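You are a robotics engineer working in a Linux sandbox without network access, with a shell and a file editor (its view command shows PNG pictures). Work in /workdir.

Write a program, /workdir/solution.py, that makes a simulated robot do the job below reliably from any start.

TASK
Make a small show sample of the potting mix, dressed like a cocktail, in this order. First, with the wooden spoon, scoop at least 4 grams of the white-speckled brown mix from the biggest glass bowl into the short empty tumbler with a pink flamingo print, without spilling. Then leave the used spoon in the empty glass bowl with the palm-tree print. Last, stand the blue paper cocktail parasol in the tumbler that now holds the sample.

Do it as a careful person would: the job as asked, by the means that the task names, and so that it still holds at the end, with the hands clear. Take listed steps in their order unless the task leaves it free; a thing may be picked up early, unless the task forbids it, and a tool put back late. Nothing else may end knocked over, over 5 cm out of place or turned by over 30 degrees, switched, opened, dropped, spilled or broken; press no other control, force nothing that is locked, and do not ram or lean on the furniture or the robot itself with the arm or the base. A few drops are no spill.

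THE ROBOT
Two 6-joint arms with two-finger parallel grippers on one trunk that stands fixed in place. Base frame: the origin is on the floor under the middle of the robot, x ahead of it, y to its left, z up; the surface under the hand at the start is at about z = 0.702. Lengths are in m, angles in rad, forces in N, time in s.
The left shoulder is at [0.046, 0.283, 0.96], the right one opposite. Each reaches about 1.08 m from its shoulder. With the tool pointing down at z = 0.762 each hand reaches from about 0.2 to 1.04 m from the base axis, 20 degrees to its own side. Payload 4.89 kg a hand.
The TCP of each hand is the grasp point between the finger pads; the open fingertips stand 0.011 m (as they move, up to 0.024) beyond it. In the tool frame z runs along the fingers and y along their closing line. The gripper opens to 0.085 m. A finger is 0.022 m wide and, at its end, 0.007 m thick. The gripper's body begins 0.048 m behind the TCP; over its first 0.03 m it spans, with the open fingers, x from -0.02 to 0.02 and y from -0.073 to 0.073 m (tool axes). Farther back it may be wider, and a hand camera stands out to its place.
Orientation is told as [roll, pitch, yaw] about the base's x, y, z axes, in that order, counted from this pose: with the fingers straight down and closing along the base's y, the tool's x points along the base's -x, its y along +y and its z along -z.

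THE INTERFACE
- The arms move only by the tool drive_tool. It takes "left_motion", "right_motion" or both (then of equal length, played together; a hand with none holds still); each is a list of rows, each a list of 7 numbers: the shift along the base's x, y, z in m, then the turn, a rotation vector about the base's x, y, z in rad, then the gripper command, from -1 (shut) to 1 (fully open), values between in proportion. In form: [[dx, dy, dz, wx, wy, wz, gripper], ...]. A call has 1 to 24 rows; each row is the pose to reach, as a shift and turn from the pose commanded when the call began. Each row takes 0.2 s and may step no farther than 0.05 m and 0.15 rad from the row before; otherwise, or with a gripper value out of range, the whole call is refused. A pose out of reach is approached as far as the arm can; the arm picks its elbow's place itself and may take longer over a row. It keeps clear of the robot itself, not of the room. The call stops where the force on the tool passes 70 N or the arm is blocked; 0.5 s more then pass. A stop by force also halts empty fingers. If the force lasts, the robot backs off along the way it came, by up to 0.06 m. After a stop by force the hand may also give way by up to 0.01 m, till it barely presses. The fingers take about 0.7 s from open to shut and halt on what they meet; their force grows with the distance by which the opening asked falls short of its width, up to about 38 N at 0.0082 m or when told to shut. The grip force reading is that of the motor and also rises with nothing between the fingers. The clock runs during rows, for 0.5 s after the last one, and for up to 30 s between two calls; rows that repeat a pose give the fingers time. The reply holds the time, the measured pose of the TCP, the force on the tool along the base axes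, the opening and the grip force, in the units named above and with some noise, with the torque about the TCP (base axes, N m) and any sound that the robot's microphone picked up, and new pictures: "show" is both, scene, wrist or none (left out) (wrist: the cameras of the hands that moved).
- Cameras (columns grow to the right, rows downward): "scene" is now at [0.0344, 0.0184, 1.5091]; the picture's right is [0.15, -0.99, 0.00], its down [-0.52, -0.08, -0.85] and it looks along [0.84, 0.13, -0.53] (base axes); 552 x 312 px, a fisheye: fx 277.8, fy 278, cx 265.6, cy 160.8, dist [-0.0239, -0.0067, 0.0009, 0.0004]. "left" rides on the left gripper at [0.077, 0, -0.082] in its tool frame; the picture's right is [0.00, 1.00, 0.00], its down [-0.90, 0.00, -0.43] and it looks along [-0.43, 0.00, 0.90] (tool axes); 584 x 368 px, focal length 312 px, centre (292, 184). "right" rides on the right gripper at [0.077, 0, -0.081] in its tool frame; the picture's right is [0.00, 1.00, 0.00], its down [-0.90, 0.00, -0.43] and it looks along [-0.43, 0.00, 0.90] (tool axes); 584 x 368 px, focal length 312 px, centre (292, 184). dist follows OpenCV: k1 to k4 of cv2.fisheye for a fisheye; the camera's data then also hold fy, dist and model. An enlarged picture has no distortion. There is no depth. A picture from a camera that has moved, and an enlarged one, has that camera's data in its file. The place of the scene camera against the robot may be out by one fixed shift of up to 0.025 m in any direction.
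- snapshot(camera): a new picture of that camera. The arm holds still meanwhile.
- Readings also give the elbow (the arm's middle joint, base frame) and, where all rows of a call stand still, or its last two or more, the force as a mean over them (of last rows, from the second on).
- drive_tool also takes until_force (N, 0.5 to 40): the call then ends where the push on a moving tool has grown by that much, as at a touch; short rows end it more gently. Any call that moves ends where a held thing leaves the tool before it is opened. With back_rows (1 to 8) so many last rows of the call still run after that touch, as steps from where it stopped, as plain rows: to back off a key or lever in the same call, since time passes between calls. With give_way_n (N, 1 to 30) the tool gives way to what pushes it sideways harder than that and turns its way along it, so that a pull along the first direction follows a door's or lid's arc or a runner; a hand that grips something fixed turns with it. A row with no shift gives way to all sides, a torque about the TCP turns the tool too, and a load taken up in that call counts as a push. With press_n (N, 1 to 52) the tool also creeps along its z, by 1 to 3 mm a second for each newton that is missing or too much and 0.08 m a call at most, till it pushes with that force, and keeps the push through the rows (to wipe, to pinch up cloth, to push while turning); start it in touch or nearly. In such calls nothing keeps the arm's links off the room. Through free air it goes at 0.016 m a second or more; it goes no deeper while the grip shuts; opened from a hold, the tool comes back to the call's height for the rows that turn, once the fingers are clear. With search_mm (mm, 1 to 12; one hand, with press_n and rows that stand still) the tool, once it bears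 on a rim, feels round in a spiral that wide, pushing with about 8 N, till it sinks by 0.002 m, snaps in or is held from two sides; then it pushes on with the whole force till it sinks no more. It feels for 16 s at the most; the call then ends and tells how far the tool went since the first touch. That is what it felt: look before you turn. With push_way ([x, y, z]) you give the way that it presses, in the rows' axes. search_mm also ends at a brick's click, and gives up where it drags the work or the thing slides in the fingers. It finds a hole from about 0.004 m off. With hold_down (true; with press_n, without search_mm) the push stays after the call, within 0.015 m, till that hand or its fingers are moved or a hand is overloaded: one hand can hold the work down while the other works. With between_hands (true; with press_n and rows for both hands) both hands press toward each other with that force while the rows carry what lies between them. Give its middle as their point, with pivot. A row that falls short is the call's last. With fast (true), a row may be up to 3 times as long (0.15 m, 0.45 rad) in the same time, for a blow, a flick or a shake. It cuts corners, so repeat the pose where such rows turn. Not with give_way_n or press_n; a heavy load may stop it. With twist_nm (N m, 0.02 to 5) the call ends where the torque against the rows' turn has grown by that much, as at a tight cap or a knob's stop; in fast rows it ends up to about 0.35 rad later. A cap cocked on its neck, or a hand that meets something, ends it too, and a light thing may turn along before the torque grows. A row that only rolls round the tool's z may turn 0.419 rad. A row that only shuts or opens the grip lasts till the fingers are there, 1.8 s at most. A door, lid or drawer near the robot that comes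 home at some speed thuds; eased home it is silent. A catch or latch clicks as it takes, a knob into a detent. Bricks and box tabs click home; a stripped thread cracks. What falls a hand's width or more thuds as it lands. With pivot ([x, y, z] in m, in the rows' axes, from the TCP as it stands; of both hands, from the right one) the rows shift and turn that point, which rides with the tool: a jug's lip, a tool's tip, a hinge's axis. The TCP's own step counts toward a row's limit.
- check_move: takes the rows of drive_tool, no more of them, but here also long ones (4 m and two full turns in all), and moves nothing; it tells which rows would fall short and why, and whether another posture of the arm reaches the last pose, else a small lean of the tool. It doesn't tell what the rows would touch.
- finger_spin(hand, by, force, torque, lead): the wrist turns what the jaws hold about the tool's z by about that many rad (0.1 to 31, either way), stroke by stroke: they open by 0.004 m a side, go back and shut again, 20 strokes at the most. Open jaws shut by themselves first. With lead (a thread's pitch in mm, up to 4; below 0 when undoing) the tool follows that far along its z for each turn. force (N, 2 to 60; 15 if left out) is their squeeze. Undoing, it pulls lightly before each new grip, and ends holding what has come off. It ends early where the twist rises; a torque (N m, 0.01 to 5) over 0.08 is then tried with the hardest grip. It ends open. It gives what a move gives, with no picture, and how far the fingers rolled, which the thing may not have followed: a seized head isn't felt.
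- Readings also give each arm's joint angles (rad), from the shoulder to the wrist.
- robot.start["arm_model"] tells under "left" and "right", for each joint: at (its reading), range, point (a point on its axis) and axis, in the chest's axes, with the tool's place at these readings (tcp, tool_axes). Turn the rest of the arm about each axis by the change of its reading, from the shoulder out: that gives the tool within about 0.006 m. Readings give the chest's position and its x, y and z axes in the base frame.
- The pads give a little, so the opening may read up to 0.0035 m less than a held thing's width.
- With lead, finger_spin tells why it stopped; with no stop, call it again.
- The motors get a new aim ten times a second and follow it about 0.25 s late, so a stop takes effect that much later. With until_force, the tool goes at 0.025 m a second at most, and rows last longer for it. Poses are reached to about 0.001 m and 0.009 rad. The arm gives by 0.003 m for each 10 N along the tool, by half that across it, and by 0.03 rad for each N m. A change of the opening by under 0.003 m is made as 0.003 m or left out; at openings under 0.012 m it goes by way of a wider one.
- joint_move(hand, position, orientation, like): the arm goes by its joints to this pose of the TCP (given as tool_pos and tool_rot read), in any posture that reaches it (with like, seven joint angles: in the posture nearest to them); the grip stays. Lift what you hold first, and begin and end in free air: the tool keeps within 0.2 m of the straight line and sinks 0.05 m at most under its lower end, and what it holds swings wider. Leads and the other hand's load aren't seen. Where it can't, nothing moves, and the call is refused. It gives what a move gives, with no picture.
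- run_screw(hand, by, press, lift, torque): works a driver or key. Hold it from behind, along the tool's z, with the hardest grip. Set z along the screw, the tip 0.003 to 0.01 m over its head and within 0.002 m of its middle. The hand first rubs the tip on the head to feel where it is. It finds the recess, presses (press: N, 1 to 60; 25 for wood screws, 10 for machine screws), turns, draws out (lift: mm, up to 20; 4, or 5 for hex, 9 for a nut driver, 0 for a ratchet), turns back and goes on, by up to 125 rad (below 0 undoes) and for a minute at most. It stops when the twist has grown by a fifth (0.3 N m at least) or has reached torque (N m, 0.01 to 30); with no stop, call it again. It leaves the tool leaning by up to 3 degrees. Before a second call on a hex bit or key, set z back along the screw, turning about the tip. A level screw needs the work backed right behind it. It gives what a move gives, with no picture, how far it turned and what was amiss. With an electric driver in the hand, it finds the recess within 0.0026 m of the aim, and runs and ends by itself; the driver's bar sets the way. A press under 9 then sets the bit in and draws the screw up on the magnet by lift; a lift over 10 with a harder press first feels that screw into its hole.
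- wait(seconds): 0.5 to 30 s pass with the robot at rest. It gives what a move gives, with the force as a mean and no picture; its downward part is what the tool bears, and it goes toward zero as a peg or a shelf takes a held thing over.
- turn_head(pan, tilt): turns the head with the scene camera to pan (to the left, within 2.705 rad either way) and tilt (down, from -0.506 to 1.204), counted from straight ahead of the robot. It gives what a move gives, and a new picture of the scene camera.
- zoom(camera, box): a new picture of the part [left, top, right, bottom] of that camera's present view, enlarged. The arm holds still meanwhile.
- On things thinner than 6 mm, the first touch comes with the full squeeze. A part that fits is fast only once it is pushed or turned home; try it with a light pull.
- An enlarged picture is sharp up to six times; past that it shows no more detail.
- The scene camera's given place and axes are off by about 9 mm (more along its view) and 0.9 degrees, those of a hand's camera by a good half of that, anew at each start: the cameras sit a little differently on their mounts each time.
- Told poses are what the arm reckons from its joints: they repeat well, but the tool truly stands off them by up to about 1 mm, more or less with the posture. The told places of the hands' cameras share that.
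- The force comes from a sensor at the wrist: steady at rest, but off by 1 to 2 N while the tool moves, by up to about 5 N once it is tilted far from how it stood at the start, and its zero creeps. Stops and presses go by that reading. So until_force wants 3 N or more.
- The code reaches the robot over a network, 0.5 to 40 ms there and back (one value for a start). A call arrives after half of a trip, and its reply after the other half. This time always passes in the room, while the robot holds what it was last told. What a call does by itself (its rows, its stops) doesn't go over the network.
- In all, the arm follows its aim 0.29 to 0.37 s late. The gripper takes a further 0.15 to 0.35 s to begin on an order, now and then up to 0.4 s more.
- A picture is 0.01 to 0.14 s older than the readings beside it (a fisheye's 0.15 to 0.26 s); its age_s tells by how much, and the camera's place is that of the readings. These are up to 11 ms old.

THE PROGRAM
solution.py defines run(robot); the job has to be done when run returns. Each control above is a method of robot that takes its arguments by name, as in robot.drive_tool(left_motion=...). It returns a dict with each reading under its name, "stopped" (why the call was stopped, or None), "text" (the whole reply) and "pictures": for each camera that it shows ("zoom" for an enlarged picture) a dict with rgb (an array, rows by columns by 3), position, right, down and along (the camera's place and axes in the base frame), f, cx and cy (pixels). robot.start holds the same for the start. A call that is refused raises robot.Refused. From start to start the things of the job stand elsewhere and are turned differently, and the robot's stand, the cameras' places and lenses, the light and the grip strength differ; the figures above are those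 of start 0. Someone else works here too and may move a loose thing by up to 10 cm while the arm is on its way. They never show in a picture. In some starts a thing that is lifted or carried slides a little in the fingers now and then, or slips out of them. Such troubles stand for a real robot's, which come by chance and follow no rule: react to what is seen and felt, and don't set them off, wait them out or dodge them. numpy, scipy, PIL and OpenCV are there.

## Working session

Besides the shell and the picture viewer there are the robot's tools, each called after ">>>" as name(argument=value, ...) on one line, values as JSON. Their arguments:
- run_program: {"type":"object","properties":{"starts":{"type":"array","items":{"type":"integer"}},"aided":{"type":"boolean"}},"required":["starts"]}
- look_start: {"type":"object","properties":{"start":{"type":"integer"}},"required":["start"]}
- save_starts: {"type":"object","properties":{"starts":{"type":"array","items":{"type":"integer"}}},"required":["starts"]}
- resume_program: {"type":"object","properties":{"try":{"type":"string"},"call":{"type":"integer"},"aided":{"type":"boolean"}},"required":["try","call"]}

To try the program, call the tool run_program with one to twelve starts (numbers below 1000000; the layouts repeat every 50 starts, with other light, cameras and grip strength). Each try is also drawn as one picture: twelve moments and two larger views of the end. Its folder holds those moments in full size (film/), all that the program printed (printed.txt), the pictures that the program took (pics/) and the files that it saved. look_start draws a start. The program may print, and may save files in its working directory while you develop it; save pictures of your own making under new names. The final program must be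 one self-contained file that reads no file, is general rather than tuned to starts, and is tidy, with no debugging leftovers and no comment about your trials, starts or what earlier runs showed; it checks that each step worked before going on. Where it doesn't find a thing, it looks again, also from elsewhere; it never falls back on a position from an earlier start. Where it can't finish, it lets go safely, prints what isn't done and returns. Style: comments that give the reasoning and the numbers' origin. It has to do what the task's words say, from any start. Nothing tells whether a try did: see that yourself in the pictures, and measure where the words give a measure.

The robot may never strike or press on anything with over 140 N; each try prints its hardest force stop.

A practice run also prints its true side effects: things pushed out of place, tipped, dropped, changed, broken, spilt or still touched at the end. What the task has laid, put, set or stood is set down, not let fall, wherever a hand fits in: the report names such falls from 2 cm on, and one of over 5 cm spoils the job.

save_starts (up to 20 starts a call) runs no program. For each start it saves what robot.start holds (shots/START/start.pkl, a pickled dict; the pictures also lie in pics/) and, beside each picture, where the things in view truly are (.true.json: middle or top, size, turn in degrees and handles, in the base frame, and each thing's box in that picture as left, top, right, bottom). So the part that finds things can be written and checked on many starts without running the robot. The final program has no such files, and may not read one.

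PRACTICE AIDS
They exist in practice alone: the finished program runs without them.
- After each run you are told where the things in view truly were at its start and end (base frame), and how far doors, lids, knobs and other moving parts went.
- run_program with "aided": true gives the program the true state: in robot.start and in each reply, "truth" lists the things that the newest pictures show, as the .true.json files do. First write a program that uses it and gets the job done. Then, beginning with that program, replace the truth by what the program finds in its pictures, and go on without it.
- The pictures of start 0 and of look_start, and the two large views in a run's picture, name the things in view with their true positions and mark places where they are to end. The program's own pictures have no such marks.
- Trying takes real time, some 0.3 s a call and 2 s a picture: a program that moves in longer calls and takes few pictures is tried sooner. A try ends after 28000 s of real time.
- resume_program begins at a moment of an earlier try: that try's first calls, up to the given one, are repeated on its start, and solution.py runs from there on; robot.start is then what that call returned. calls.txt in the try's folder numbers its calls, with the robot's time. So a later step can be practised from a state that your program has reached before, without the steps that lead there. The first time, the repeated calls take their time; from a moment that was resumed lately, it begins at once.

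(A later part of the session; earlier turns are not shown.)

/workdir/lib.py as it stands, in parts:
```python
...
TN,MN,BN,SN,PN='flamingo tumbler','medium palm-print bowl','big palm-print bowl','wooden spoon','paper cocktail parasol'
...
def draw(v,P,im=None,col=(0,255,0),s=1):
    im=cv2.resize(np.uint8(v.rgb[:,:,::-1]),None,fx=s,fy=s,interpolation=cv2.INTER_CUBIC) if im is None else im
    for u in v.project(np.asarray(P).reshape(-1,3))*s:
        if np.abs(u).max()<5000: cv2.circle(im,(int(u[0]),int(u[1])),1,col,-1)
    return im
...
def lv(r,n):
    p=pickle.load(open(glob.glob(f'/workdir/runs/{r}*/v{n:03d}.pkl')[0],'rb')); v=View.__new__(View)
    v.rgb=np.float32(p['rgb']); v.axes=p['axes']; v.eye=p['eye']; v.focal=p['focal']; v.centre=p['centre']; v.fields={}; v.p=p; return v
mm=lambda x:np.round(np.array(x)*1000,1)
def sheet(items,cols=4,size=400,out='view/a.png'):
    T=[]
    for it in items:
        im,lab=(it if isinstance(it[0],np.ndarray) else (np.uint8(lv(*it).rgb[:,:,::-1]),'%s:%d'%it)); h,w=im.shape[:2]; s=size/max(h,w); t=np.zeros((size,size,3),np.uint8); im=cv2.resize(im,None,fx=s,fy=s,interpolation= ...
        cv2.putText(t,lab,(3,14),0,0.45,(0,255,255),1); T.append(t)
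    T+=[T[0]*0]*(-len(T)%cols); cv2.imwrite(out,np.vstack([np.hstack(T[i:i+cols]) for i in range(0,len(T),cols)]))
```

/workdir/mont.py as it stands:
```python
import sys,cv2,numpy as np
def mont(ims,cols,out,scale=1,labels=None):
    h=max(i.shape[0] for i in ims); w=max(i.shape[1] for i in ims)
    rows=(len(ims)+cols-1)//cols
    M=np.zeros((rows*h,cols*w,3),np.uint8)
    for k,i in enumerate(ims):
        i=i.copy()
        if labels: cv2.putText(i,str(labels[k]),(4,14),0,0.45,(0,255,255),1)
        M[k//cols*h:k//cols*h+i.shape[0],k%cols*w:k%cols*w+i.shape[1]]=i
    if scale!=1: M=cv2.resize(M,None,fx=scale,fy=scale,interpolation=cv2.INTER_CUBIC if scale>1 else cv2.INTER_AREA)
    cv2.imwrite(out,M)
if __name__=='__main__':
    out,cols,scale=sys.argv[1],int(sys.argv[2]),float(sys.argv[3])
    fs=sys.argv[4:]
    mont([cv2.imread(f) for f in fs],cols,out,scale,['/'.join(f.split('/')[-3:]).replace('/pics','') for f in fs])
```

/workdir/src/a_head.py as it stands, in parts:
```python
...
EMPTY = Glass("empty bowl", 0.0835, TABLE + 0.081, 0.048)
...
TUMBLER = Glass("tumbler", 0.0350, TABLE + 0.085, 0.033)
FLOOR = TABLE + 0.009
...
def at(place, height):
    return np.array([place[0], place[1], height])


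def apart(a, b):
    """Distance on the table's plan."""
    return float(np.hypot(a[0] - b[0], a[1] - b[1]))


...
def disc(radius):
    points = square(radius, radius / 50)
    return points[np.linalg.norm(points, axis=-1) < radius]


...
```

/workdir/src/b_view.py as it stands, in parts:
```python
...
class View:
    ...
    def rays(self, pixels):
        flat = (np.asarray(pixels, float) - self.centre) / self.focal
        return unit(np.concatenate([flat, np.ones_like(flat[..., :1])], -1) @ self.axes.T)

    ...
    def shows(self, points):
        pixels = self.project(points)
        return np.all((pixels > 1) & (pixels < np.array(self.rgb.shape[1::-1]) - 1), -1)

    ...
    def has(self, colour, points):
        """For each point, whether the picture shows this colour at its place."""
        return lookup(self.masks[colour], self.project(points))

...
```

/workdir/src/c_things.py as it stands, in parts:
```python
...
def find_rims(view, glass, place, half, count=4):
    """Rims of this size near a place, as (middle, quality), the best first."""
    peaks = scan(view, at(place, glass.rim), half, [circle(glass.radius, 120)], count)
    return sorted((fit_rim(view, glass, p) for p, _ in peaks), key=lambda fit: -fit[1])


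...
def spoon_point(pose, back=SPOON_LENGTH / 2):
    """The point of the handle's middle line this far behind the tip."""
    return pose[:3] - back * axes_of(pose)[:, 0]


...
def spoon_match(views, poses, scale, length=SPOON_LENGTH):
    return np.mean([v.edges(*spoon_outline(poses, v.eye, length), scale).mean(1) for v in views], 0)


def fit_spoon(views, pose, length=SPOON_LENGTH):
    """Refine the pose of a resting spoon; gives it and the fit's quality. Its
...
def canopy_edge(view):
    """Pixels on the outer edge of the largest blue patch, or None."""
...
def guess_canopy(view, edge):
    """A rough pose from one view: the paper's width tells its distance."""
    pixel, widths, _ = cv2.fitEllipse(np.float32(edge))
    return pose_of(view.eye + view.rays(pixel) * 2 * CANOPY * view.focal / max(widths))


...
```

>>> run_program(starts=[1,2,7,8,10,11], aided=true)

```text
start 1: the program ran to its end; ended at 262 s after 167 calls; force stops 0; side effects: none; picture: runs/023_start1/film.png
truly, at the start (base frame, m): wooden spoon middle [0.545, -0.115, 0.71], turned 88.0 degrees; big palm-print bowl middle [0.9, -0.056, 0.758], turned -90.0 degrees; flamingo tumbler middle [0.391, 0.049, 0.745], turned -131.0 degrees; medium palm-print bowl middle [0.675, -0.125, 0.742], turned -85.0 degrees; paper cocktail parasol middle [0.921, 0.169, 0.83], turned -85.0 degrees; potted climbing plant middle [0.79, -0.32, 0.815], turned -90.0 degrees; flour scoop middle [0.565, 0.18, 0.723], turned -86.0 degrees; small flamingo bowl middle [0.71, 0.245, 0.738], turned -35.0 degrees; small nursery pot middle [0.595, -0.37, 0.744], turned -90.0 degrees; plain glass tumbler middle [0.615, 0.375, 0.745], turned -20.0 degrees; small palm-print bowl middle [0.725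, 0.075, 0.738], turned -70.0 degrees; palm-print tumbler middle [0.74, 0.385, 0.745], turned 0.0 degrees; flamingo tumbler middle [0.979, -0.21, 0.745], turned -90.0 degrees; potted tradescantia middle [0.909, 0.308, 0.863], turned -90.0 degrees; tall flamingo glass middle [0.929, 0.17, 0.782], turned -90.0 degrees; kitchen scale middle [0.635, -0.575, 0.711], turned -90.0 degrees
truly, at the end (base frame, m): wooden spoon middle [0.601, -0.151, 0.789], turned 19.0 degrees; big palm-print bowl middle [0.9, -0.056, 0.758], turned -90.0 degrees; flamingo tumbler middle [0.391, 0.049, 0.745], turned -131.0 degrees; medium palm-print bowl middle [0.675, -0.125, 0.742], turned -85.0 degrees; paper cocktail parasol middle [0.377, 0.048, 0.756], turned -85.0 degrees; small nursery pot middle [0.595, -0.37, 0.744], turned -90.0 degrees; plain glass tumbler middle [0.615, 0.375, 0.745], turned -20.0 degrees
truly, parts that move: kitchen scale tare button slides from 0 (shut) to 2 (open) mm: -0 at the start, -0 to -0 on the way, -0 at the end; left table drawer slides from 0 (shut) to 300 (open) mm: 0 at the start, 0 to 0 on the way, 0 at the end; pull-out reading board slides from 0 (shut) to 150 (open) mm: 150 at the start, 150 to 150 on the way, 150 at the end
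count 12.3
Done.

start 2: the program ran to its end; ended at 235 s after 150 calls; force stops 0; side effects: none; picture: runs/023_start2/film.png
truly, at the start (base frame, m): wooden spoon middle [0.595, -0.165, 0.71], turned 88.0 degrees; big palm-print bowl middle [0.95, -0.106, 0.758], turned -90.0 degrees; flamingo tumbler middle [0.448, 0.01, 0.745], turned -57.0 degrees; medium palm-print bowl middle [0.725, -0.175, 0.742], turned -85.0 degrees; paper cocktail parasol middle [0.971, 0.119, 0.83], turned -85.0 degrees; plain glass tumbler middle [0.665, 0.325, 0.745], turned -20.0 degrees; small flamingo bowl middle [0.76, 0.195, 0.738], turned -35.0 degrees; palm-print tumbler middle [0.79, 0.335, 0.745], turned 0.0 degrees; flour scoop middle [0.615, 0.13, 0.723], turned -86.0 degrees; small nursery pot middle [0.645, -0.42, 0.744], turned -90.0 degrees; potted climbing plant middle [0.84, -0.37, 0.815], turned -90.0 degrees; small palm-print bowl middle [0.775, 0.025, 0.738], turned -70.0 degrees; potted tradescantia middle [0.959, 0.258, 0.863], turned -90.0 degrees
truly, at the end (base frame, m): wooden spoon middle [0.649, -0.195, 0.789], turned 14.0 degrees; big palm-print bowl middle [0.95, -0.106, 0.758], turned -90.0 degrees; flamingo tumbler middle [0.448, 0.01, 0.745], turned -57.0 degrees; medium palm-print bowl middle [0.725, -0.175, 0.742], turned -85.0 degrees; paper cocktail parasol middle [0.972, 0.121, 0.838], turned -83.0 degrees
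truly, parts that move: left table drawer slides from 0 (shut) to 300 (open) mm: 0 at the start, 0 to 0 on the way, 0 at the end; right table drawer slides from 0 (shut) to 300 (open) mm: 0 at the start, 0 to 0 on the way, 0 at the end; pull-out reading board slides from 0 (shut) to 150 (open) mm: 150 at the start, 150 to 150 on the way, 150 at the end
count 15.7
Stopped: the left arm stopped short (out of reach). Not done: stand the parasol in the tumbler

start 7: the program ran to its end; ended at 32 s after 26 calls; force stops 0; side effects: none; picture: runs/023_start7/film.png
truly, at the start (base frame, m): wooden spoon middle [0.569, -0.176, 0.71], turned -88.0 degrees; big palm-print bowl middle [0.95, -0.105, 0.758], turned -90.0 degrees; flamingo tumbler middle [0.384, -0.041, 0.745], turned -170.0 degrees; medium palm-print bowl middle [0.725, -0.175, 0.742], turned -85.0 degrees; paper cocktail parasol middle [0.971, 0.12, 0.83], turned -85.0 degrees; small nursery pot middle [0.645, -0.42, 0.744], turned -90.0 degrees; potted climbing plant middle [0.84, -0.37, 0.815], turned -90.0 degrees; flour scoop middle [0.615, 0.13, 0.723], turned -86.0 degrees; kitchen scale middle [0.685, -0.625, 0.711], turned -90.0 degrees; plain glass tumbler middle [0.665, 0.325, 0.745], turned -20.0 degrees; kitchen scale tare button middle [0.599, -0.68, 0.721], slid to -0.0 (shut 0.0, open 0.002); small flamingo bowl middle [0.76, 0.195, 0.738], turned -35.0 degrees; small palm-print bowl middle [0.775, 0.025, 0.738], turned -70.0 degrees; palm-print tumbler middle [0.79, 0.335, 0.745], turned 0.0 degrees
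truly, at the end (base frame, m): wooden spoon middle [0.569, -0.176, 0.71], turned -88.0 degrees; big palm-print bowl middle [0.95, -0.105, 0.758], turned -90.0 degrees; flamingo tumbler middle [0.384, -0.041, 0.745], turned -170.0 degrees; medium palm-print bowl middle [0.725, -0.175, 0.742], turned -85.0 degrees; paper cocktail parasol middle [0.971, 0.12, 0.83], turned -85.0 degrees
truly, parts that move: kitchen scale tare button slides from 0 (shut) to 2 (open) mm: -0 at the start, -0 to -0 on the way, -0 at the end
Stopped: the right arm stopped short (out of reach). Not done: find the glassware; scoop the sample into the tumbler; leave the spoon in the empty bowl; stand the parasol in the tumbler

start 8: the program ran to its end; ended at 32 s after 26 calls; force stops 0; side effects: none; picture: runs/023_start8/film.png
truly, at the start (base frame, m): wooden spoon middle [0.505, -0.204, 0.71], turned -83.0 degrees; big palm-print bowl middle [0.9, -0.106, 0.758], turned -90.0 degrees; flamingo tumbler middle [0.387, -0.084, 0.745], turned 21.0 degrees; medium palm-print bowl middle [0.675, -0.175, 0.742], turned -85.0 degrees; paper cocktail parasol middle [0.921, 0.119, 0.83], turned -85.0 degrees; flour scoop middle [0.565, 0.13, 0.723], turned -86.0 degrees; small nursery pot middle [0.595, -0.42, 0.744], turned -90.0 degrees; small palm-print bowl middle [0.725, 0.025, 0.738], turned -70.0 degrees; small flamingo bowl middle [0.71, 0.195, 0.738], turned -35.0 degrees; potted climbing plant middle [0.79, -0.37, 0.815], turned -90.0 degrees; plain glass tumbler middle [0.615, 0.325, 0.745], turned -20.0 degrees; palm-print tumbler middle [0.74, 0.335, 0.745], turned 0.0 degrees; tall flamingo glass middle [0.929, 0.12, 0.782], turned -90.0 degrees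; potted tradescantia middle [0.909, 0.258, 0.863], turned -90.0 degrees
truly, at the end (base frame, m): wooden spoon middle [0.505, -0.204, 0.71], turned -83.0 degrees; big palm-print bowl middle [0.9, -0.106, 0.758], turned -90.0 degrees; flamingo tumbler middle [0.387, -0.084, 0.745], turned 21.0 degrees; medium palm-print bowl middle [0.675, -0.175, 0.742], turned -85.0 degrees; paper cocktail parasol middle [0.921, 0.119, 0.83], turned -85.0 degrees; small nursery pot middle [0.595, -0.42, 0.744], turned -90.0 degrees
Stopped: the right arm stopped short (out of reach). Not done: find the glassware; scoop the sample into the tumbler; leave the spoon in the empty bowl; stand the parasol in the tumbler

start 10: the program ran to its end; ended at 300 s after 174 calls; force stops 0; side effects: none; picture: runs/023_start10/film.png
truly, at the start (base frame, m): wooden spoon middle [0.495, -0.115, 0.71], turned 88.0 degrees; big palm-print bowl middle [0.85, -0.056, 0.758], turned -90.0 degrees; flamingo tumbler middle [0.402, 0.018, 0.745], turned -31.0 degrees; medium palm-print bowl middle [0.625, -0.125, 0.742], turned -85.0 degrees; paper cocktail parasol middle [0.871, 0.169, 0.83], turned -85.0 degrees; potted climbing plant middle [0.74, -0.32, 0.815], turned -90.0 degrees; flour scoop middle [0.515, 0.18, 0.723], turned -86.0 degrees; small flamingo bowl middle [0.66, 0.245, 0.738], turned -35.0 degrees; plain glass tumbler middle [0.565, 0.375, 0.745], turned -20.0 degrees; small nursery pot middle [0.545, -0.37, 0.744], turned -90.0 degrees; small palm-print bowl middle [0.675, 0.075, 0.738], turned -70.0 degrees; palm-print tumbler middle [0.69, 0.385, 0.745], turned 0.0 degrees; flamingo tumbler middle [0.929, -0.21, 0.745], turned -90.0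 degrees
truly, at the end (base frame, m): wooden spoon middle [0.553, -0.154, 0.789], turned 20.0 degrees; big palm-print bowl middle [0.85, -0.056, 0.758], turned -90.0 degrees; flamingo tumbler middle [0.402, 0.018, 0.745], turned -31.0 degrees; medium palm-print bowl middle [0.625, -0.125, 0.742], turned -85.0 degrees; paper cocktail parasol middle [0.871, 0.169, 0.83], turned -85.0 degrees; flamingo stirrer middle [0.888, 0.179, 0.808], turned -89.0 degrees; spotted paper straw middle [0.892, 0.165, 0.825], turned -88.0 degrees; potted tradescantia middle [0.858, 0.31, 0.863], turned -92.0 degrees; tall flamingo glass middle [0.879, 0.17, 0.782], turned -90.0 degrees; small flamingo bowl middle [0.66, 0.245, 0.738], turned -35.0 degrees; palm-print tumbler middle [0.69, 0.385, 0.745], turned 0.0 degrees; small palm-print bowl middle [0.675, 0.075, 0.738], turned -70.0 degrees; plain glass tumbler middle [0.565, 0.375, 0.745], turned -20.0 degrees; flour scoop middle [0.515, 0.18, 0.723], turned -86.0 degrees; small nursery pot middle [0.545, -0.37, 0.744], turned -90.0 degrees; kitchen scale tare button middle [0.499, -0.63, 0.721], slid to -0.0 (shut 0.0, open 0.002)
truly, parts that move: left table drawer slides from 0 (shut) to 300 (open) mm: 0 at the start, 0 to 0 on the way, 0 at the end; right table drawer slides from 0 (shut) to 300 (open) mm: 0 at the start, 0 to 0 on the way, 0 at the end; kitchen scale tare button slides from 0 (shut) to 2 (open) mm: -0 at the start, -0 to -0 on the way, -0 at the end
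count 6.5
count 13.0
Stopped: the left arm stopped short (out of reach). Not done: stand the parasol in the tumbler
get) > 0.03 else []), target, pace=pace)
    ~~~~~~~~~^^^^^^^^^^^^^^^^^^^^^^^^^^^^^^^^^^^^^^^^^^^^^^^^^^^^^^^^^^^^^^^^^^^^^^^^
  File "solution.py", line 639, in move
    return all(self.drive(part, **options) for part in np.split(poses, calls))
  File "solution.py", line 639, in <genexpr>
    return all(self.drive(part, **options) for part in np.split(poses, calls))
               ~~~~~~~~~~^^^^^^^^^^^^^^^^^
  File "solution.py", line 611, in drive
    raise GiveUp(f"the {self.side} arm stopped short ({stopped or 'out of reach'})")
<run_path>.GiveUp: the left arm stopped short (out of reach)

start 11: the program ran to its end; ended at 425 s after 245 calls; force stops 0; side effects: none; picture: runs/023_start11/film.png
truly, at the start (base frame, m): wooden spoon middle [0.495, -0.115, 0.71], turned 88.0 degrees; big palm-print bowl middle [0.85, -0.056, 0.758], turned -90.0 degrees; flamingo tumbler middle [0.284, 0.03, 0.745], turned -90.0 degrees; medium palm-print bowl middle [0.625, -0.125, 0.742], turned -85.0 degrees; paper cocktail parasol middle [0.871, 0.169, 0.83], turned -85.0 degrees; potted climbing plant middle [0.74, -0.32, 0.815], turned -90.0 degrees; small nursery pot middle [0.545, -0.37, 0.744], turned -90.0 degrees; flour scoop middle [0.515, 0.18, 0.723], turned -86.0 degrees; small flamingo bowl middle [0.66, 0.245, 0.738], turned -35.0 degrees; plain glass tumbler middle [0.565, 0.375, 0.745], turned -20.0 degrees; small palm-print bowl middle [0.675, 0.075, 0.738], turned -70.0 degrees; palm-print tumbler middle [0.69, 0.385, 0.745], turned 0.0 degrees; kitchen scale middle [0.585, -0.575, 0.711], turned -90.0 degrees
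truly, at the end (base frame, m): wooden spoon middle [0.77, -0.082, 0.811], turned 21.0 degrees; big palm-print bowl middle [0.85, -0.056, 0.758], turned -90.0 degrees; flamingo tumbler middle [0.284, 0.03, 0.745], turned -90.0 degrees; medium palm-print bowl middle [0.625, -0.125, 0.742], turned -85.0 degrees; paper cocktail parasol middle [0.871, 0.169, 0.83], turned -85.0 degrees; small nursery pot middle [0.545, -0.37, 0.744], turned -90.0 degrees; plain glass tumbler middle [0.565, 0.375, 0.745], turned -20.0 degrees; kitchen scale tare button middle [0.499, -0.63, 0.721], slid to -0.0 (shut 0.0, open 0.002)
truly, parts that move: kitchen scale tare button slides from 0 (shut) to 2 (open) mm: -0 at the start, -0 to -0 on the way, -0 at the end; left table drawer slides from 0 (shut) to 300 (open) mm: 0 at the start, 0 to 0 on the way, 0 at the end; right table drawer slides from 0 (shut) to 300 (open) mm: 0 at the start, 0 to 0 on the way, 0 at the end; plant mister bottle trigger turns from 0 (shut) to 20 (open) degrees: -0 at the start, -0 to -0 on the way, -0 at the end
count 9.6
count 15.3
Stopped: the right arm stopped short (out of reach). Not done: leave the spoon in the empty bowl; stand the parasol in the tumbler
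```

```bash
cd /workdir; for s in 2 7 8 10 11; do echo "== $s"; grep -v "track\|still\|hold" runs/023_start$s/log.txt | grep -v "^  File\|^    [a-z~^]" | tail -7 | cut -c1-330; done
```

```text
== 2
209.3   canopy 44 [957 117 857] [-26.2   3.3] miss 0.2 [ 1  0 -2]
210.5   canopy 45 [957 117 856] [-26.2   3.3] miss 0.1 [ 1  0 -2]
210.5   canopy 45 [957 117 856] [-26.7   3.4] miss 0.2 [ 1  0 -2]
216.0 parasol taken True 0.0035 [ 2  0 -2]
218.2    text: left hand out of reach, approached as far as the arm can: row 7 (row 7: joint 3 at its end (1 is at the shoulder); short by 0.004 m and 0.07 rad) stand_parasol>set_parasol>close_in
227.7    * MOVED paper cocktail parasol [0 3 4] tilt 31 let_go
234.5 end; real 233 s
== 7
  8.1 mount left [-3 -2  1] 0.3
 15.9 mount right [-8 -2  6] -0.0
 29.6    text: right hand out of reach, approached as far as the arm can: row 9 (row 9: the arm can't take that pose from this posture; short by 0.01 m and 0.017 rad survey>find_glassware>overviews
 32.3 end; real 22 s
== 8
  8.9 mount left [ 0  2 -2] 0.2
 15.8 mount right [4 5 4] -0.2
 29.6    text: right hand out of reach, approached as far as the arm can: row 8 (row 8: the arm would meet the robot's body; short by 0.004 m and 0.0 rad) survey>find_glassware>overviews
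 32.1 end; real 22 s
== 10
During handling of the above exception, another exception occurred:

Traceback (most recent call last):
<run_path>.GiveUp: the left arm stopped short (out of reach)
300.3 end; real 297 s
== 11
226.5 poured
243.1    * MOVED wooden spoon [ 2  2 -6] tilt 25 fill_tumbler>lay_spoon
244.6 laid big bowl 20.2 err c [2, 1, -3] h [2, 2, 0]
252.6 count 45 15.3
324.9    text: right hand out of reach, approached as far as the arm can: row 18 (row 18: the arm can't take that pose from this posture; short by 0.005 m and 0.0 ra leave_spoon>find_spoon>spoon_guesses>overviews
419.1    text: right hand out of reach, approached as far as the arm can: row 21 (row 21: joint 3 at its end (1 is at the shoulder); short by 0.009 m and 0.0 rad) leave_spoon>find_spoon
424.6 end; real 467 s
```

```bash
cd /workdir && grep -v "track\|still" runs/023_start1/log.txt | cut -c1-150
```

```text
  8.5 mount left [7 0 5] -0.2
 16.4 mount right [1 3 9] -0.2
 31.2 head True [-21  13  21] ('tumbler', [391, 50], array([0, 1])) ('empty bowl', [675, -124], array([0, 1])) ('big bowl', [900, -54], array([0, 2]))
 38.8 spoon 8 [551  38 703] [88.1 -0.2] q 0.62 err c [-4, 1, 6] h [-4, 2, 6]
 49.8    * MOVED wooden spoon [-59  -8   0] tilt 19 fill_tumbler>take_spoon_to_work>grip_spoon>close_in
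 51.5    * MOVED wooden spoon [-18  -2   0] tilt 13 fill_tumbler>take_spoon_to_work>grip_spoon>close_in
 51.5 grip False 30 [0 0] -0.0 0.028
 62.0 spoon 14 [451  26 706] [93.9 -0.9] q 0.53 err c [-2, 0, 5] h [-2, 1, 6]
 75.4    stop: stopped in row 2 (right hand): the force fill_tumbler>take_spoon_to_work>grip_spoon
 78.6 grip True 68 [-220   24] 0.0 0.0123 err c [-1, 0, 3] h [-1, 0, 4]
 89.6   hold 19 [-224   24] 0.6 q 0.33 err c [-6, 0, 4] h [-6, 0, 5]
 96.1    * MOVED wooden spoon [ 3  0 -6] tilt 20 fill_tumbler>take_spoon_to_work>lay_spoon
 97.7 laid big bowl 19.9 err c [-1, -2, -1] h [0, 0, 0]
101.6 spoon 21 [950 -39 761] [19.2 19.4] q 0.44 err c [0, -1, 2] h [1, 0, 4]
110.5 grip True 3 [-145    6] 36.0 0.0109 err c [1, -1, 1] h [2, 0, 4]
112.2   hold 26 [-151    6] 36.6 q 0.35 err c [-5, -1, 2] h [-4, 0, 2]
133.7 scooped 28
141.9   hold 29 [-149    6] 37.6 q 0.34 err c [-3, 0, 1] h [-3, 0, 1]
143.2   hold 30 [-147    6] 37.4 q 0.32 err c [-2, 0, 1] h [-2, 0, 1]
158.9 poured
169.1   hold 31 [-139    6] 36.8 q 0.33 err c [0, 0, -2] h [1, 0, -2]
177.0 laid big bowl 20.3 err c [2, -1, -4] h [2, 0, 0]
184.6 count 34 12.3
188.8 spoon 35 [949 -36 746] [20.2 24.2] q 0.43 err c [-1, -1, 1] h [0, 0, 2]
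198.1 grip True 52 [-220   10] 0.0 0.0119 err c [-1, 1, 0] h [0, 0, 1]
206.4   hold 40 [-222   10] 3.8 q 0.38 err c [-2, -1, 0] h [-2, 0, 0]
213.9    * MOVED wooden spoon [ 0 -1 -6] tilt 34 leave_spoon>lay_spoon
215.4 laid empty bowl 31.9 err c [1, -1, -6] h [2, -1, -3]
219.6 spoon 42 [ 717 -109  704] [19.3 33.3] q 0.39 err c [0, -1, 1] h [1, -1, 3]
228.5   canopy 47 [909 167 857] [-23.8   4.2] miss 0.3 [ 0  0 -1]
230.3   canopy 48 [908 167 858] [-23.8   4.2] miss 0.2 [ 1 -1 -3]
230.3   canopy 48 [908 167 858] [-23.8   4.2] miss 0.2 [ 1 -1 -3]
231.5   canopy 49 [907 167 858] [-23.8   4.2] miss 0.2 [ 1 -1 -3]
231.5   canopy 49 [909 168 856] [-27.6   3.1] miss 0.2 [-2  0  0]
232.7   canopy 50 [909 168 856] [-27.6   3.1] miss 0.1 [-1  0  0]
232.7   canopy 50 [910 168 856] [-27.9   3.2] miss 0.2 [-2  0  0]
238.3 parasol taken True 0.0035 [ 0  0 -2]
253.7    * MOVED paper cocktail parasol [-14  -2  -7] tilt 29 stand_parasol>set_parasol
255.2 parasol set [-14  -1  -9]
258.1   canopy 54 [364  47 780] [-30.4   2.2] miss 0.3 [0 0 1]
261.8 end; real 264 s
```

```bash
cd /workdir && grep -v "track\|still\|hold" runs/023_start10/log.txt | grep -v "^  File\|^    [a-z~^]" | tail -22 | head -14 | cut -c1-250; echo; tail -12 runs/023_start11/log.txt | cut -c1-150; cat > t.py <<'EOF'
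exec(open('lib.py').read())
for n in range(43,70):
    try: v=lv('023_start11',n)
    except IndexError: break
    print(n,v.p['cam'],'%.0f'%v.p['t'],v.p['stack'][-40:],mm(v.p['right'][:3]),end=' | ')
sheet([('023_start7',1),('023_start8',1),('023_start1',52),('023_start1',53),('023_start1',54),('023_start11',46),('023_start11',47),('023_start11',48)],cols=4,size=400)
EOF
python3 t.py
```

```text
224.1 poured
240.7    * MOVED wooden spoon [ 3  1 -8] tilt 22 fill_tumbler>lay_spoon
242.2 laid big bowl 19.8 err c [-1, -1, -2] h [0, 0, -1]
250.1 count 44 13.0
254.4 spoon 45 [904 -39 751] [19.6 21.4] q 0.50 err c [-4, 0, 3] h [-3, 1, 4]
263.5 grip True 51 [-220   10] 0.0 0.012 err c [-3, -1, 3] h [-2, 0, 4]
279.3    * MOVED wooden spoon [ -1  -1 -10] tilt 33 leave_spoon>lay_spoon
280.7 laid empty bowl 32.1 err c [0, -1, -5] h [1, -1, -5]
285.0 spoon 52 [ 673 -110  706] [20.1 31. ] q 0.43 err c [-3, 0, 4] h [-2, 1, 5]
Traceback (most recent call last):
<run_path>.GiveUp: the left arm stopped short (out of reach)

210.8   track 41 tumbler 0.0 q 0.51 [0 1]
226.5 poured
236.3   hold 42 [-142    7] 35.1 q 0.29 err c [-2, 0, 2] h [-2, 0, 3]
236.3   track 42 big bowl 0.0 q 0.32 [0 1]
237.9   track 43 big bowl 0.0 q 0.33 [0 1]
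243.1    * MOVED wooden spoon [ 2  2 -6] tilt 25 fill_tumbler>lay_spoon
244.6 laid big bowl 20.2 err c [2, 1, -3] h [2, 2, 0]
248.5   track 44 tumbler 0.0 q 0.66 [0 1]
252.6 count 45 15.3
324.9    text: right hand out of reach, approached as far as the arm can: row 18 (row 18: the arm can't take that pose from this posture; short by 0.0
419.1    text: right hand out of reach, approached as far as the arm can: row 21 (row 21: joint 3 at its end (1 is at the shoulder); short by 0.009 m 
424.6 end; real 467 s
43 head 238 poon>bring_spoon>close_in>glass_and_hold [777.9 -82.2 870. ] | 44 head 248 l_tumbler>grains_in_tumbler>glass_stands [779.4 -81.2 916.5] | 45 left 248 fill_tumbler>grains_in_tumbler [779.4 -81.2 916.5] | 46 right 255 leave_spoon>find_spoon [ 729.1  -85.6 1000. ] | 47 right 257 leave_spoon>find_spoon [ 765.5 -178.8  999.4] | 48 head 262 spoon>find_spoon>spoon_guesses>overviews [ 400.3 -449.8 1119.6] | 49 head 262 spoon>find_spoon>spoon_guesses>overviews [ 400.3 -449.8 1119.6] | 50 right 268 leave_spoon>find_spoon [527.6 102.1 984.7] | 51 right 270 leave_spoon>find_spoon [427.4  98.3 984.4] | 52 right 275 leave_spoon>find_spoon [ 701.3 -367.5 1001.6] | 53 right 277 leave_spoon>find_spoon [ 726.9 -464.4 1001.4] | 54 right 281 leave_spoon>find_spoon [633.8 -63.4 990.9] | 55 right 283 leave_spoon>find_spoon [ 665.9 -158.3  991. ] | 56 right 287 leave_spoon>find_spoon [ 884.6 -161.7 1018.7] | 57 right 289 leave_spoon>find_spoon [ 790.4 -127.6 1018.8] | 58 right 290 leave_spoon>find_spoon [ 727.6 -172.4 1005.7] | 59 right 292 leave_spoon>find_spoon [ 752.2 -269.7 1005.7] | 60 right 293 leave_spoon>find_spoon [ 779.1 -303.6 1013.3] | 61 right 295 leave_spoon>find_spoon [ 776.7 -403.6 1012.8] | 62 head 299 spoon>find_spoon>spoon_guesses>overviews [ 399.6 -450.2 1119.9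] | 63 head 299 spoon>find_spoon>spoon_guesses>overviews [ 399.6 -450.2 1119.9] | 64 right 303 leave_spoon>find_spoon [ 584.6 -493.8  988.9] | 65 right 307 leave_spoon>find_spoon [ 875.  -171.4 1017.4] | 66 right 310 leave_spoon>find_spoon [ 700.9 -353.8 1001.5] | 67 right 312 leave_spoon>find_spoon [ 735.7 -447.6 1001. ] | 68 right 318 leave_spoon>find_spoon [528.3  99.6 985. ] | 69 right 320 leave_spoon>find_spoon [428.4  97.1 984.6] | 
```

View /workdir/view/a.png

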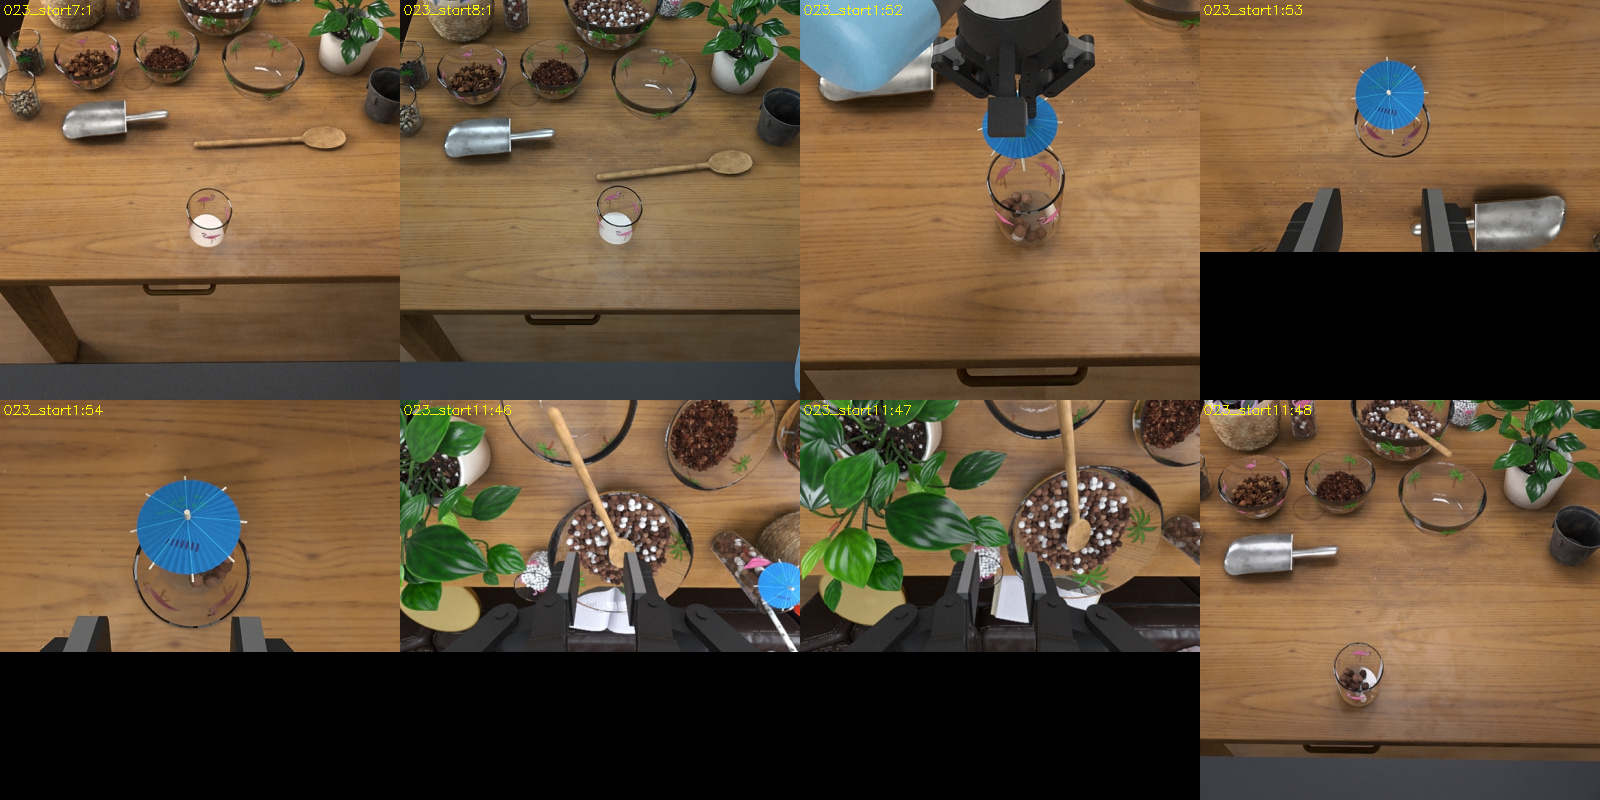

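```bash
cd /workdir && grep -A30 "Traceback" runs/023_start10/log.txt | grep "File" | head -9 | cut -c1-100; ls runs/023_start10/v05*; tail -5 runs/023_start10/calls.txt; cat > t.py <<'EOF'
exec(open('lib.py').read())
its=[]
for n in range(54,60):
    try: v=lv('023_start10',n)
    except IndexError: break
    e=canopy_edge(v); print(n,v.p['cam'],v.p['t'],None if e is None else mm(guess_canopy(v,e)[:3]),mm(v.p['left'][:3]))
    its.append((draw(v,v.eye+v.rays(e),s=1) if e is not None else np.uint8(v.rgb[:,:,::-1]),str(n)))
sheet(its,cols=3,size=500)
vs=[lv('023_start11',n) for n in (46,47)]
g=vs[0].p['spoon']; p,q=fit_spoon(vs[:1],g); print(q); p,q=fit_spoon(vs,p); print(mm(p[:3]),np.degrees(p[3:]),q,[spoon_match([v],p[None],.002) for v in vs])
EOF
python3 t.py
```

```text
  File "solution.py", line 1120, in run
  File "solution.py", line 1090, in stand_parasol
  File "solution.py", line 1044, in find_parasol
  File "solution.py", line 1032, in measure_parasol
  File "solution.py", line 687, in face
  File "solution.py", line 645, in travel
  File "solution.py", line 639, in move
  File "solution.py", line 639, in <genexpr>
  File "solution.py", line 611, in drive
runs/023_start10/v050.pkl
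runs/023_start10/v051.pkl
runs/023_start10/v052.pkl
runs/023_start10/v053.pkl
runs/023_start10/v054.pkl
runs/023_start10/v055.pkl
170 288.2 s zoom
171 288.3 s zoom
172 292.1 s drive_tool
173 296.0 s drive_tool
174 300.3 s drive_tool
54 head 288.2 [990.2 196.  729.1] [ 399.8  450.2 1120.2]
55 head 288.2 [834.6 163.7 874.4] [ 399.8  450.2 1120.2]
0.346005852284911
[903.8 -31.2 746.3] [20.942 23.184 -0.   ] 0.32913777782119374 [array([0.345]), array([0.313])]
```

View /workdir/view/a.png

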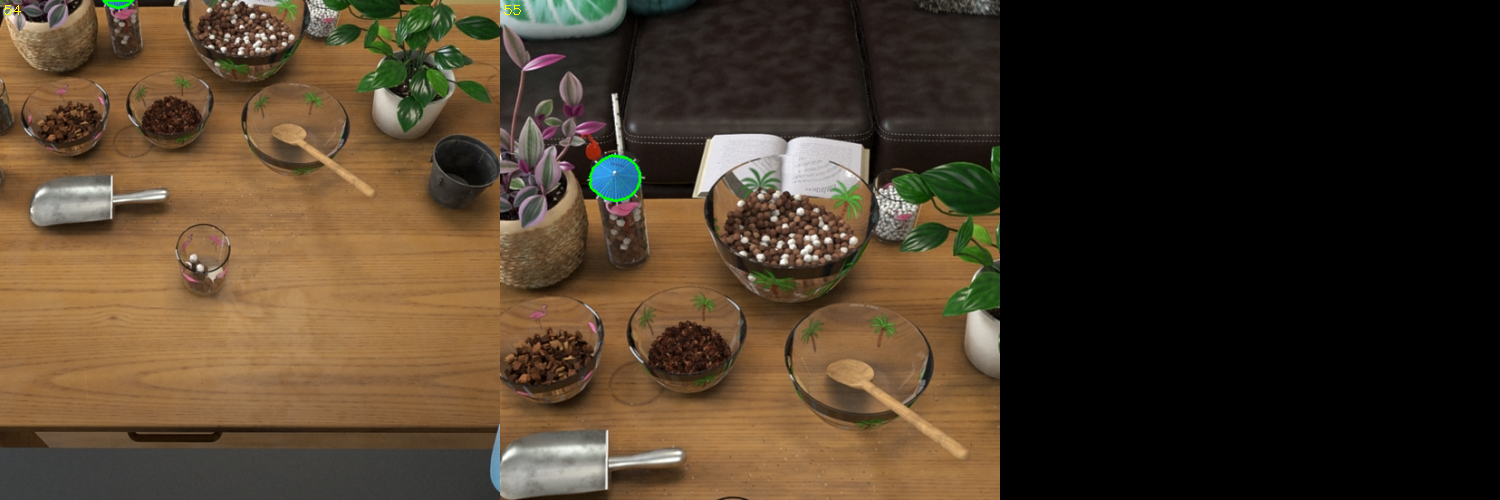

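```bash
cd /workdir && cat > t.py <<'EOF'
exec(open('lib.py').read())
import os
# false / true two-view spoon fits in start 11
V={}
for n in range(46,130):
    try: V[n]=lv('023_start11',n)
    except IndexError: break
ns=[n for n in V if V[n].p['cam']=='right' and n+1 in V and V[n+1].p['cam']=='right' and abs(apart(V[n].p['right'],V[n+1].p['right'])-0.1)<0.003]
out=[]
for n in ns:
    nx=V.get(n+2)
    if nx is None: continue
    p=nx.p['spoon']; c=np.array(nx.p['truth'][SN]['centre'])
    out.append('%d:%d %.2f'%(n,1000*apart(spoon_point(p),c),spoon_match([V[n],V[n+1]],p[None],.002)[0]))
print(out)
# emptiness
for f in sorted(glob.glob('runs/02[123]_*/v001.pkl')):
    r=f.split('/')[1]; o=[]
    for n in (1,2):
        v=lv(r,n)
        for k,g in ((TN,TUMBLER),(TN+'2',TUMBLER),(MN,EMPTY),('small palm-print bowl',EMPTY)):
            t=v.p['truth'].get(k)
            if t is None or not v.shows(at(t['centre'],g.rim)): continue
            m,q=find_rims(v,g,t['centre'],0.04)[0]
            o.append('%s q%.2f %s'%(k[:3]+k[-1],q,[round(float(v.has('wood',at(m,FLOOR+h)+disc(g.floor)).mean()),2) for h in (0,0.04)]))
    print(r[2:],*o[:1],*o[-3:])
EOF
python3 t.py
```

```text
['46:5 0.33', '50:332 0.25', '52:256 0.27', '54:96 0.13', '56:269 0.22', '58:435 0.21', '60:499 0.25', '66:252 0.24', '68:314 0.23', '71:302 0.20', '74:184 0.18', '77:96 0.14', '81:306 0.20', '85:316 0.22', '87:300 0.19', '91:202 0.25']
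1_start3 flar q0.66 [0.51, 0.56] smal q0.27 [0.45, 0.26] medl q0.54 [0.95, 0.98] smal q0.26 [0.46, 0.27]
2_start0 flar q0.65 [0.4, 0.6] smal q0.26 [0.56, 0.31] medl q0.42 [0.89, 0.97] smal q0.25 [0.57, 0.31]
2_start1 flar q0.65 [0.87, 0.87] fla2 q0.48 [0.16, 0.04] medl q0.47 [0.92, 0.98] smal q0.25 [0.56, 0.3]
2_start2 flar q0.67 [0.87, 0.9] flar q0.48 [0.05, 0.44] medl q0.59 [0.92, 0.97] smal q0.25 [0.47, 0.25]
2_start4 flar q0.66 [0.67, 0.79] flar q0.32 [0.0, 0.02] medl q0.54 [0.91, 0.97] smal q0.23 [0.62, 0.31]
2_start5 flar q0.64 [0.88, 0.89] fla2 q0.42 [0.1, 0.04] medl q0.59 [0.91, 0.97] smal q0.25 [0.54, 0.28]
2_start9 flar q0.70 [0.37, 0.62] fla2 q0.47 [0.02, 0.01] medl q0.64 [0.91, 0.96] smal q0.25 [0.44, 0.22]
3_start1 flar q0.64 [0.87, 0.87] fla2 q0.48 [0.16, 0.04] medl q0.47 [0.92, 0.98] smal q0.25 [0.56, 0.3]
3_start10 flar q0.60 [0.89, 0.89] fla2 q0.40 [0.24, 0.04] medl q0.57 [0.96, 0.99] smal q0.26 [0.41, 0.24]
3_start11 flar q0.68 [0.59, 0.65] smal q0.25 [0.36, 0.22] medl q0.60 [0.91, 0.96] smal q0.24 [0.38, 0.23]
3_start2 flar q0.67 [0.87, 0.9] flar q0.48 [0.05, 0.44] medl q0.59 [0.92, 0.97] smal q0.25 [0.47, 0.25]
3_start7 flar q0.70 [0.24, 0.5] smal q0.26 [0.4, 0.33] medl q0.64 [0.92, 0.97] smal q0.24 [0.54, 0.27]
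3_start8 flar q0.71 [0.2, 0.49] smal q0.27 [0.51, 0.24] medl q0.62 [0.92, 0.96] smal q0.26 [0.5, 0.24]
```

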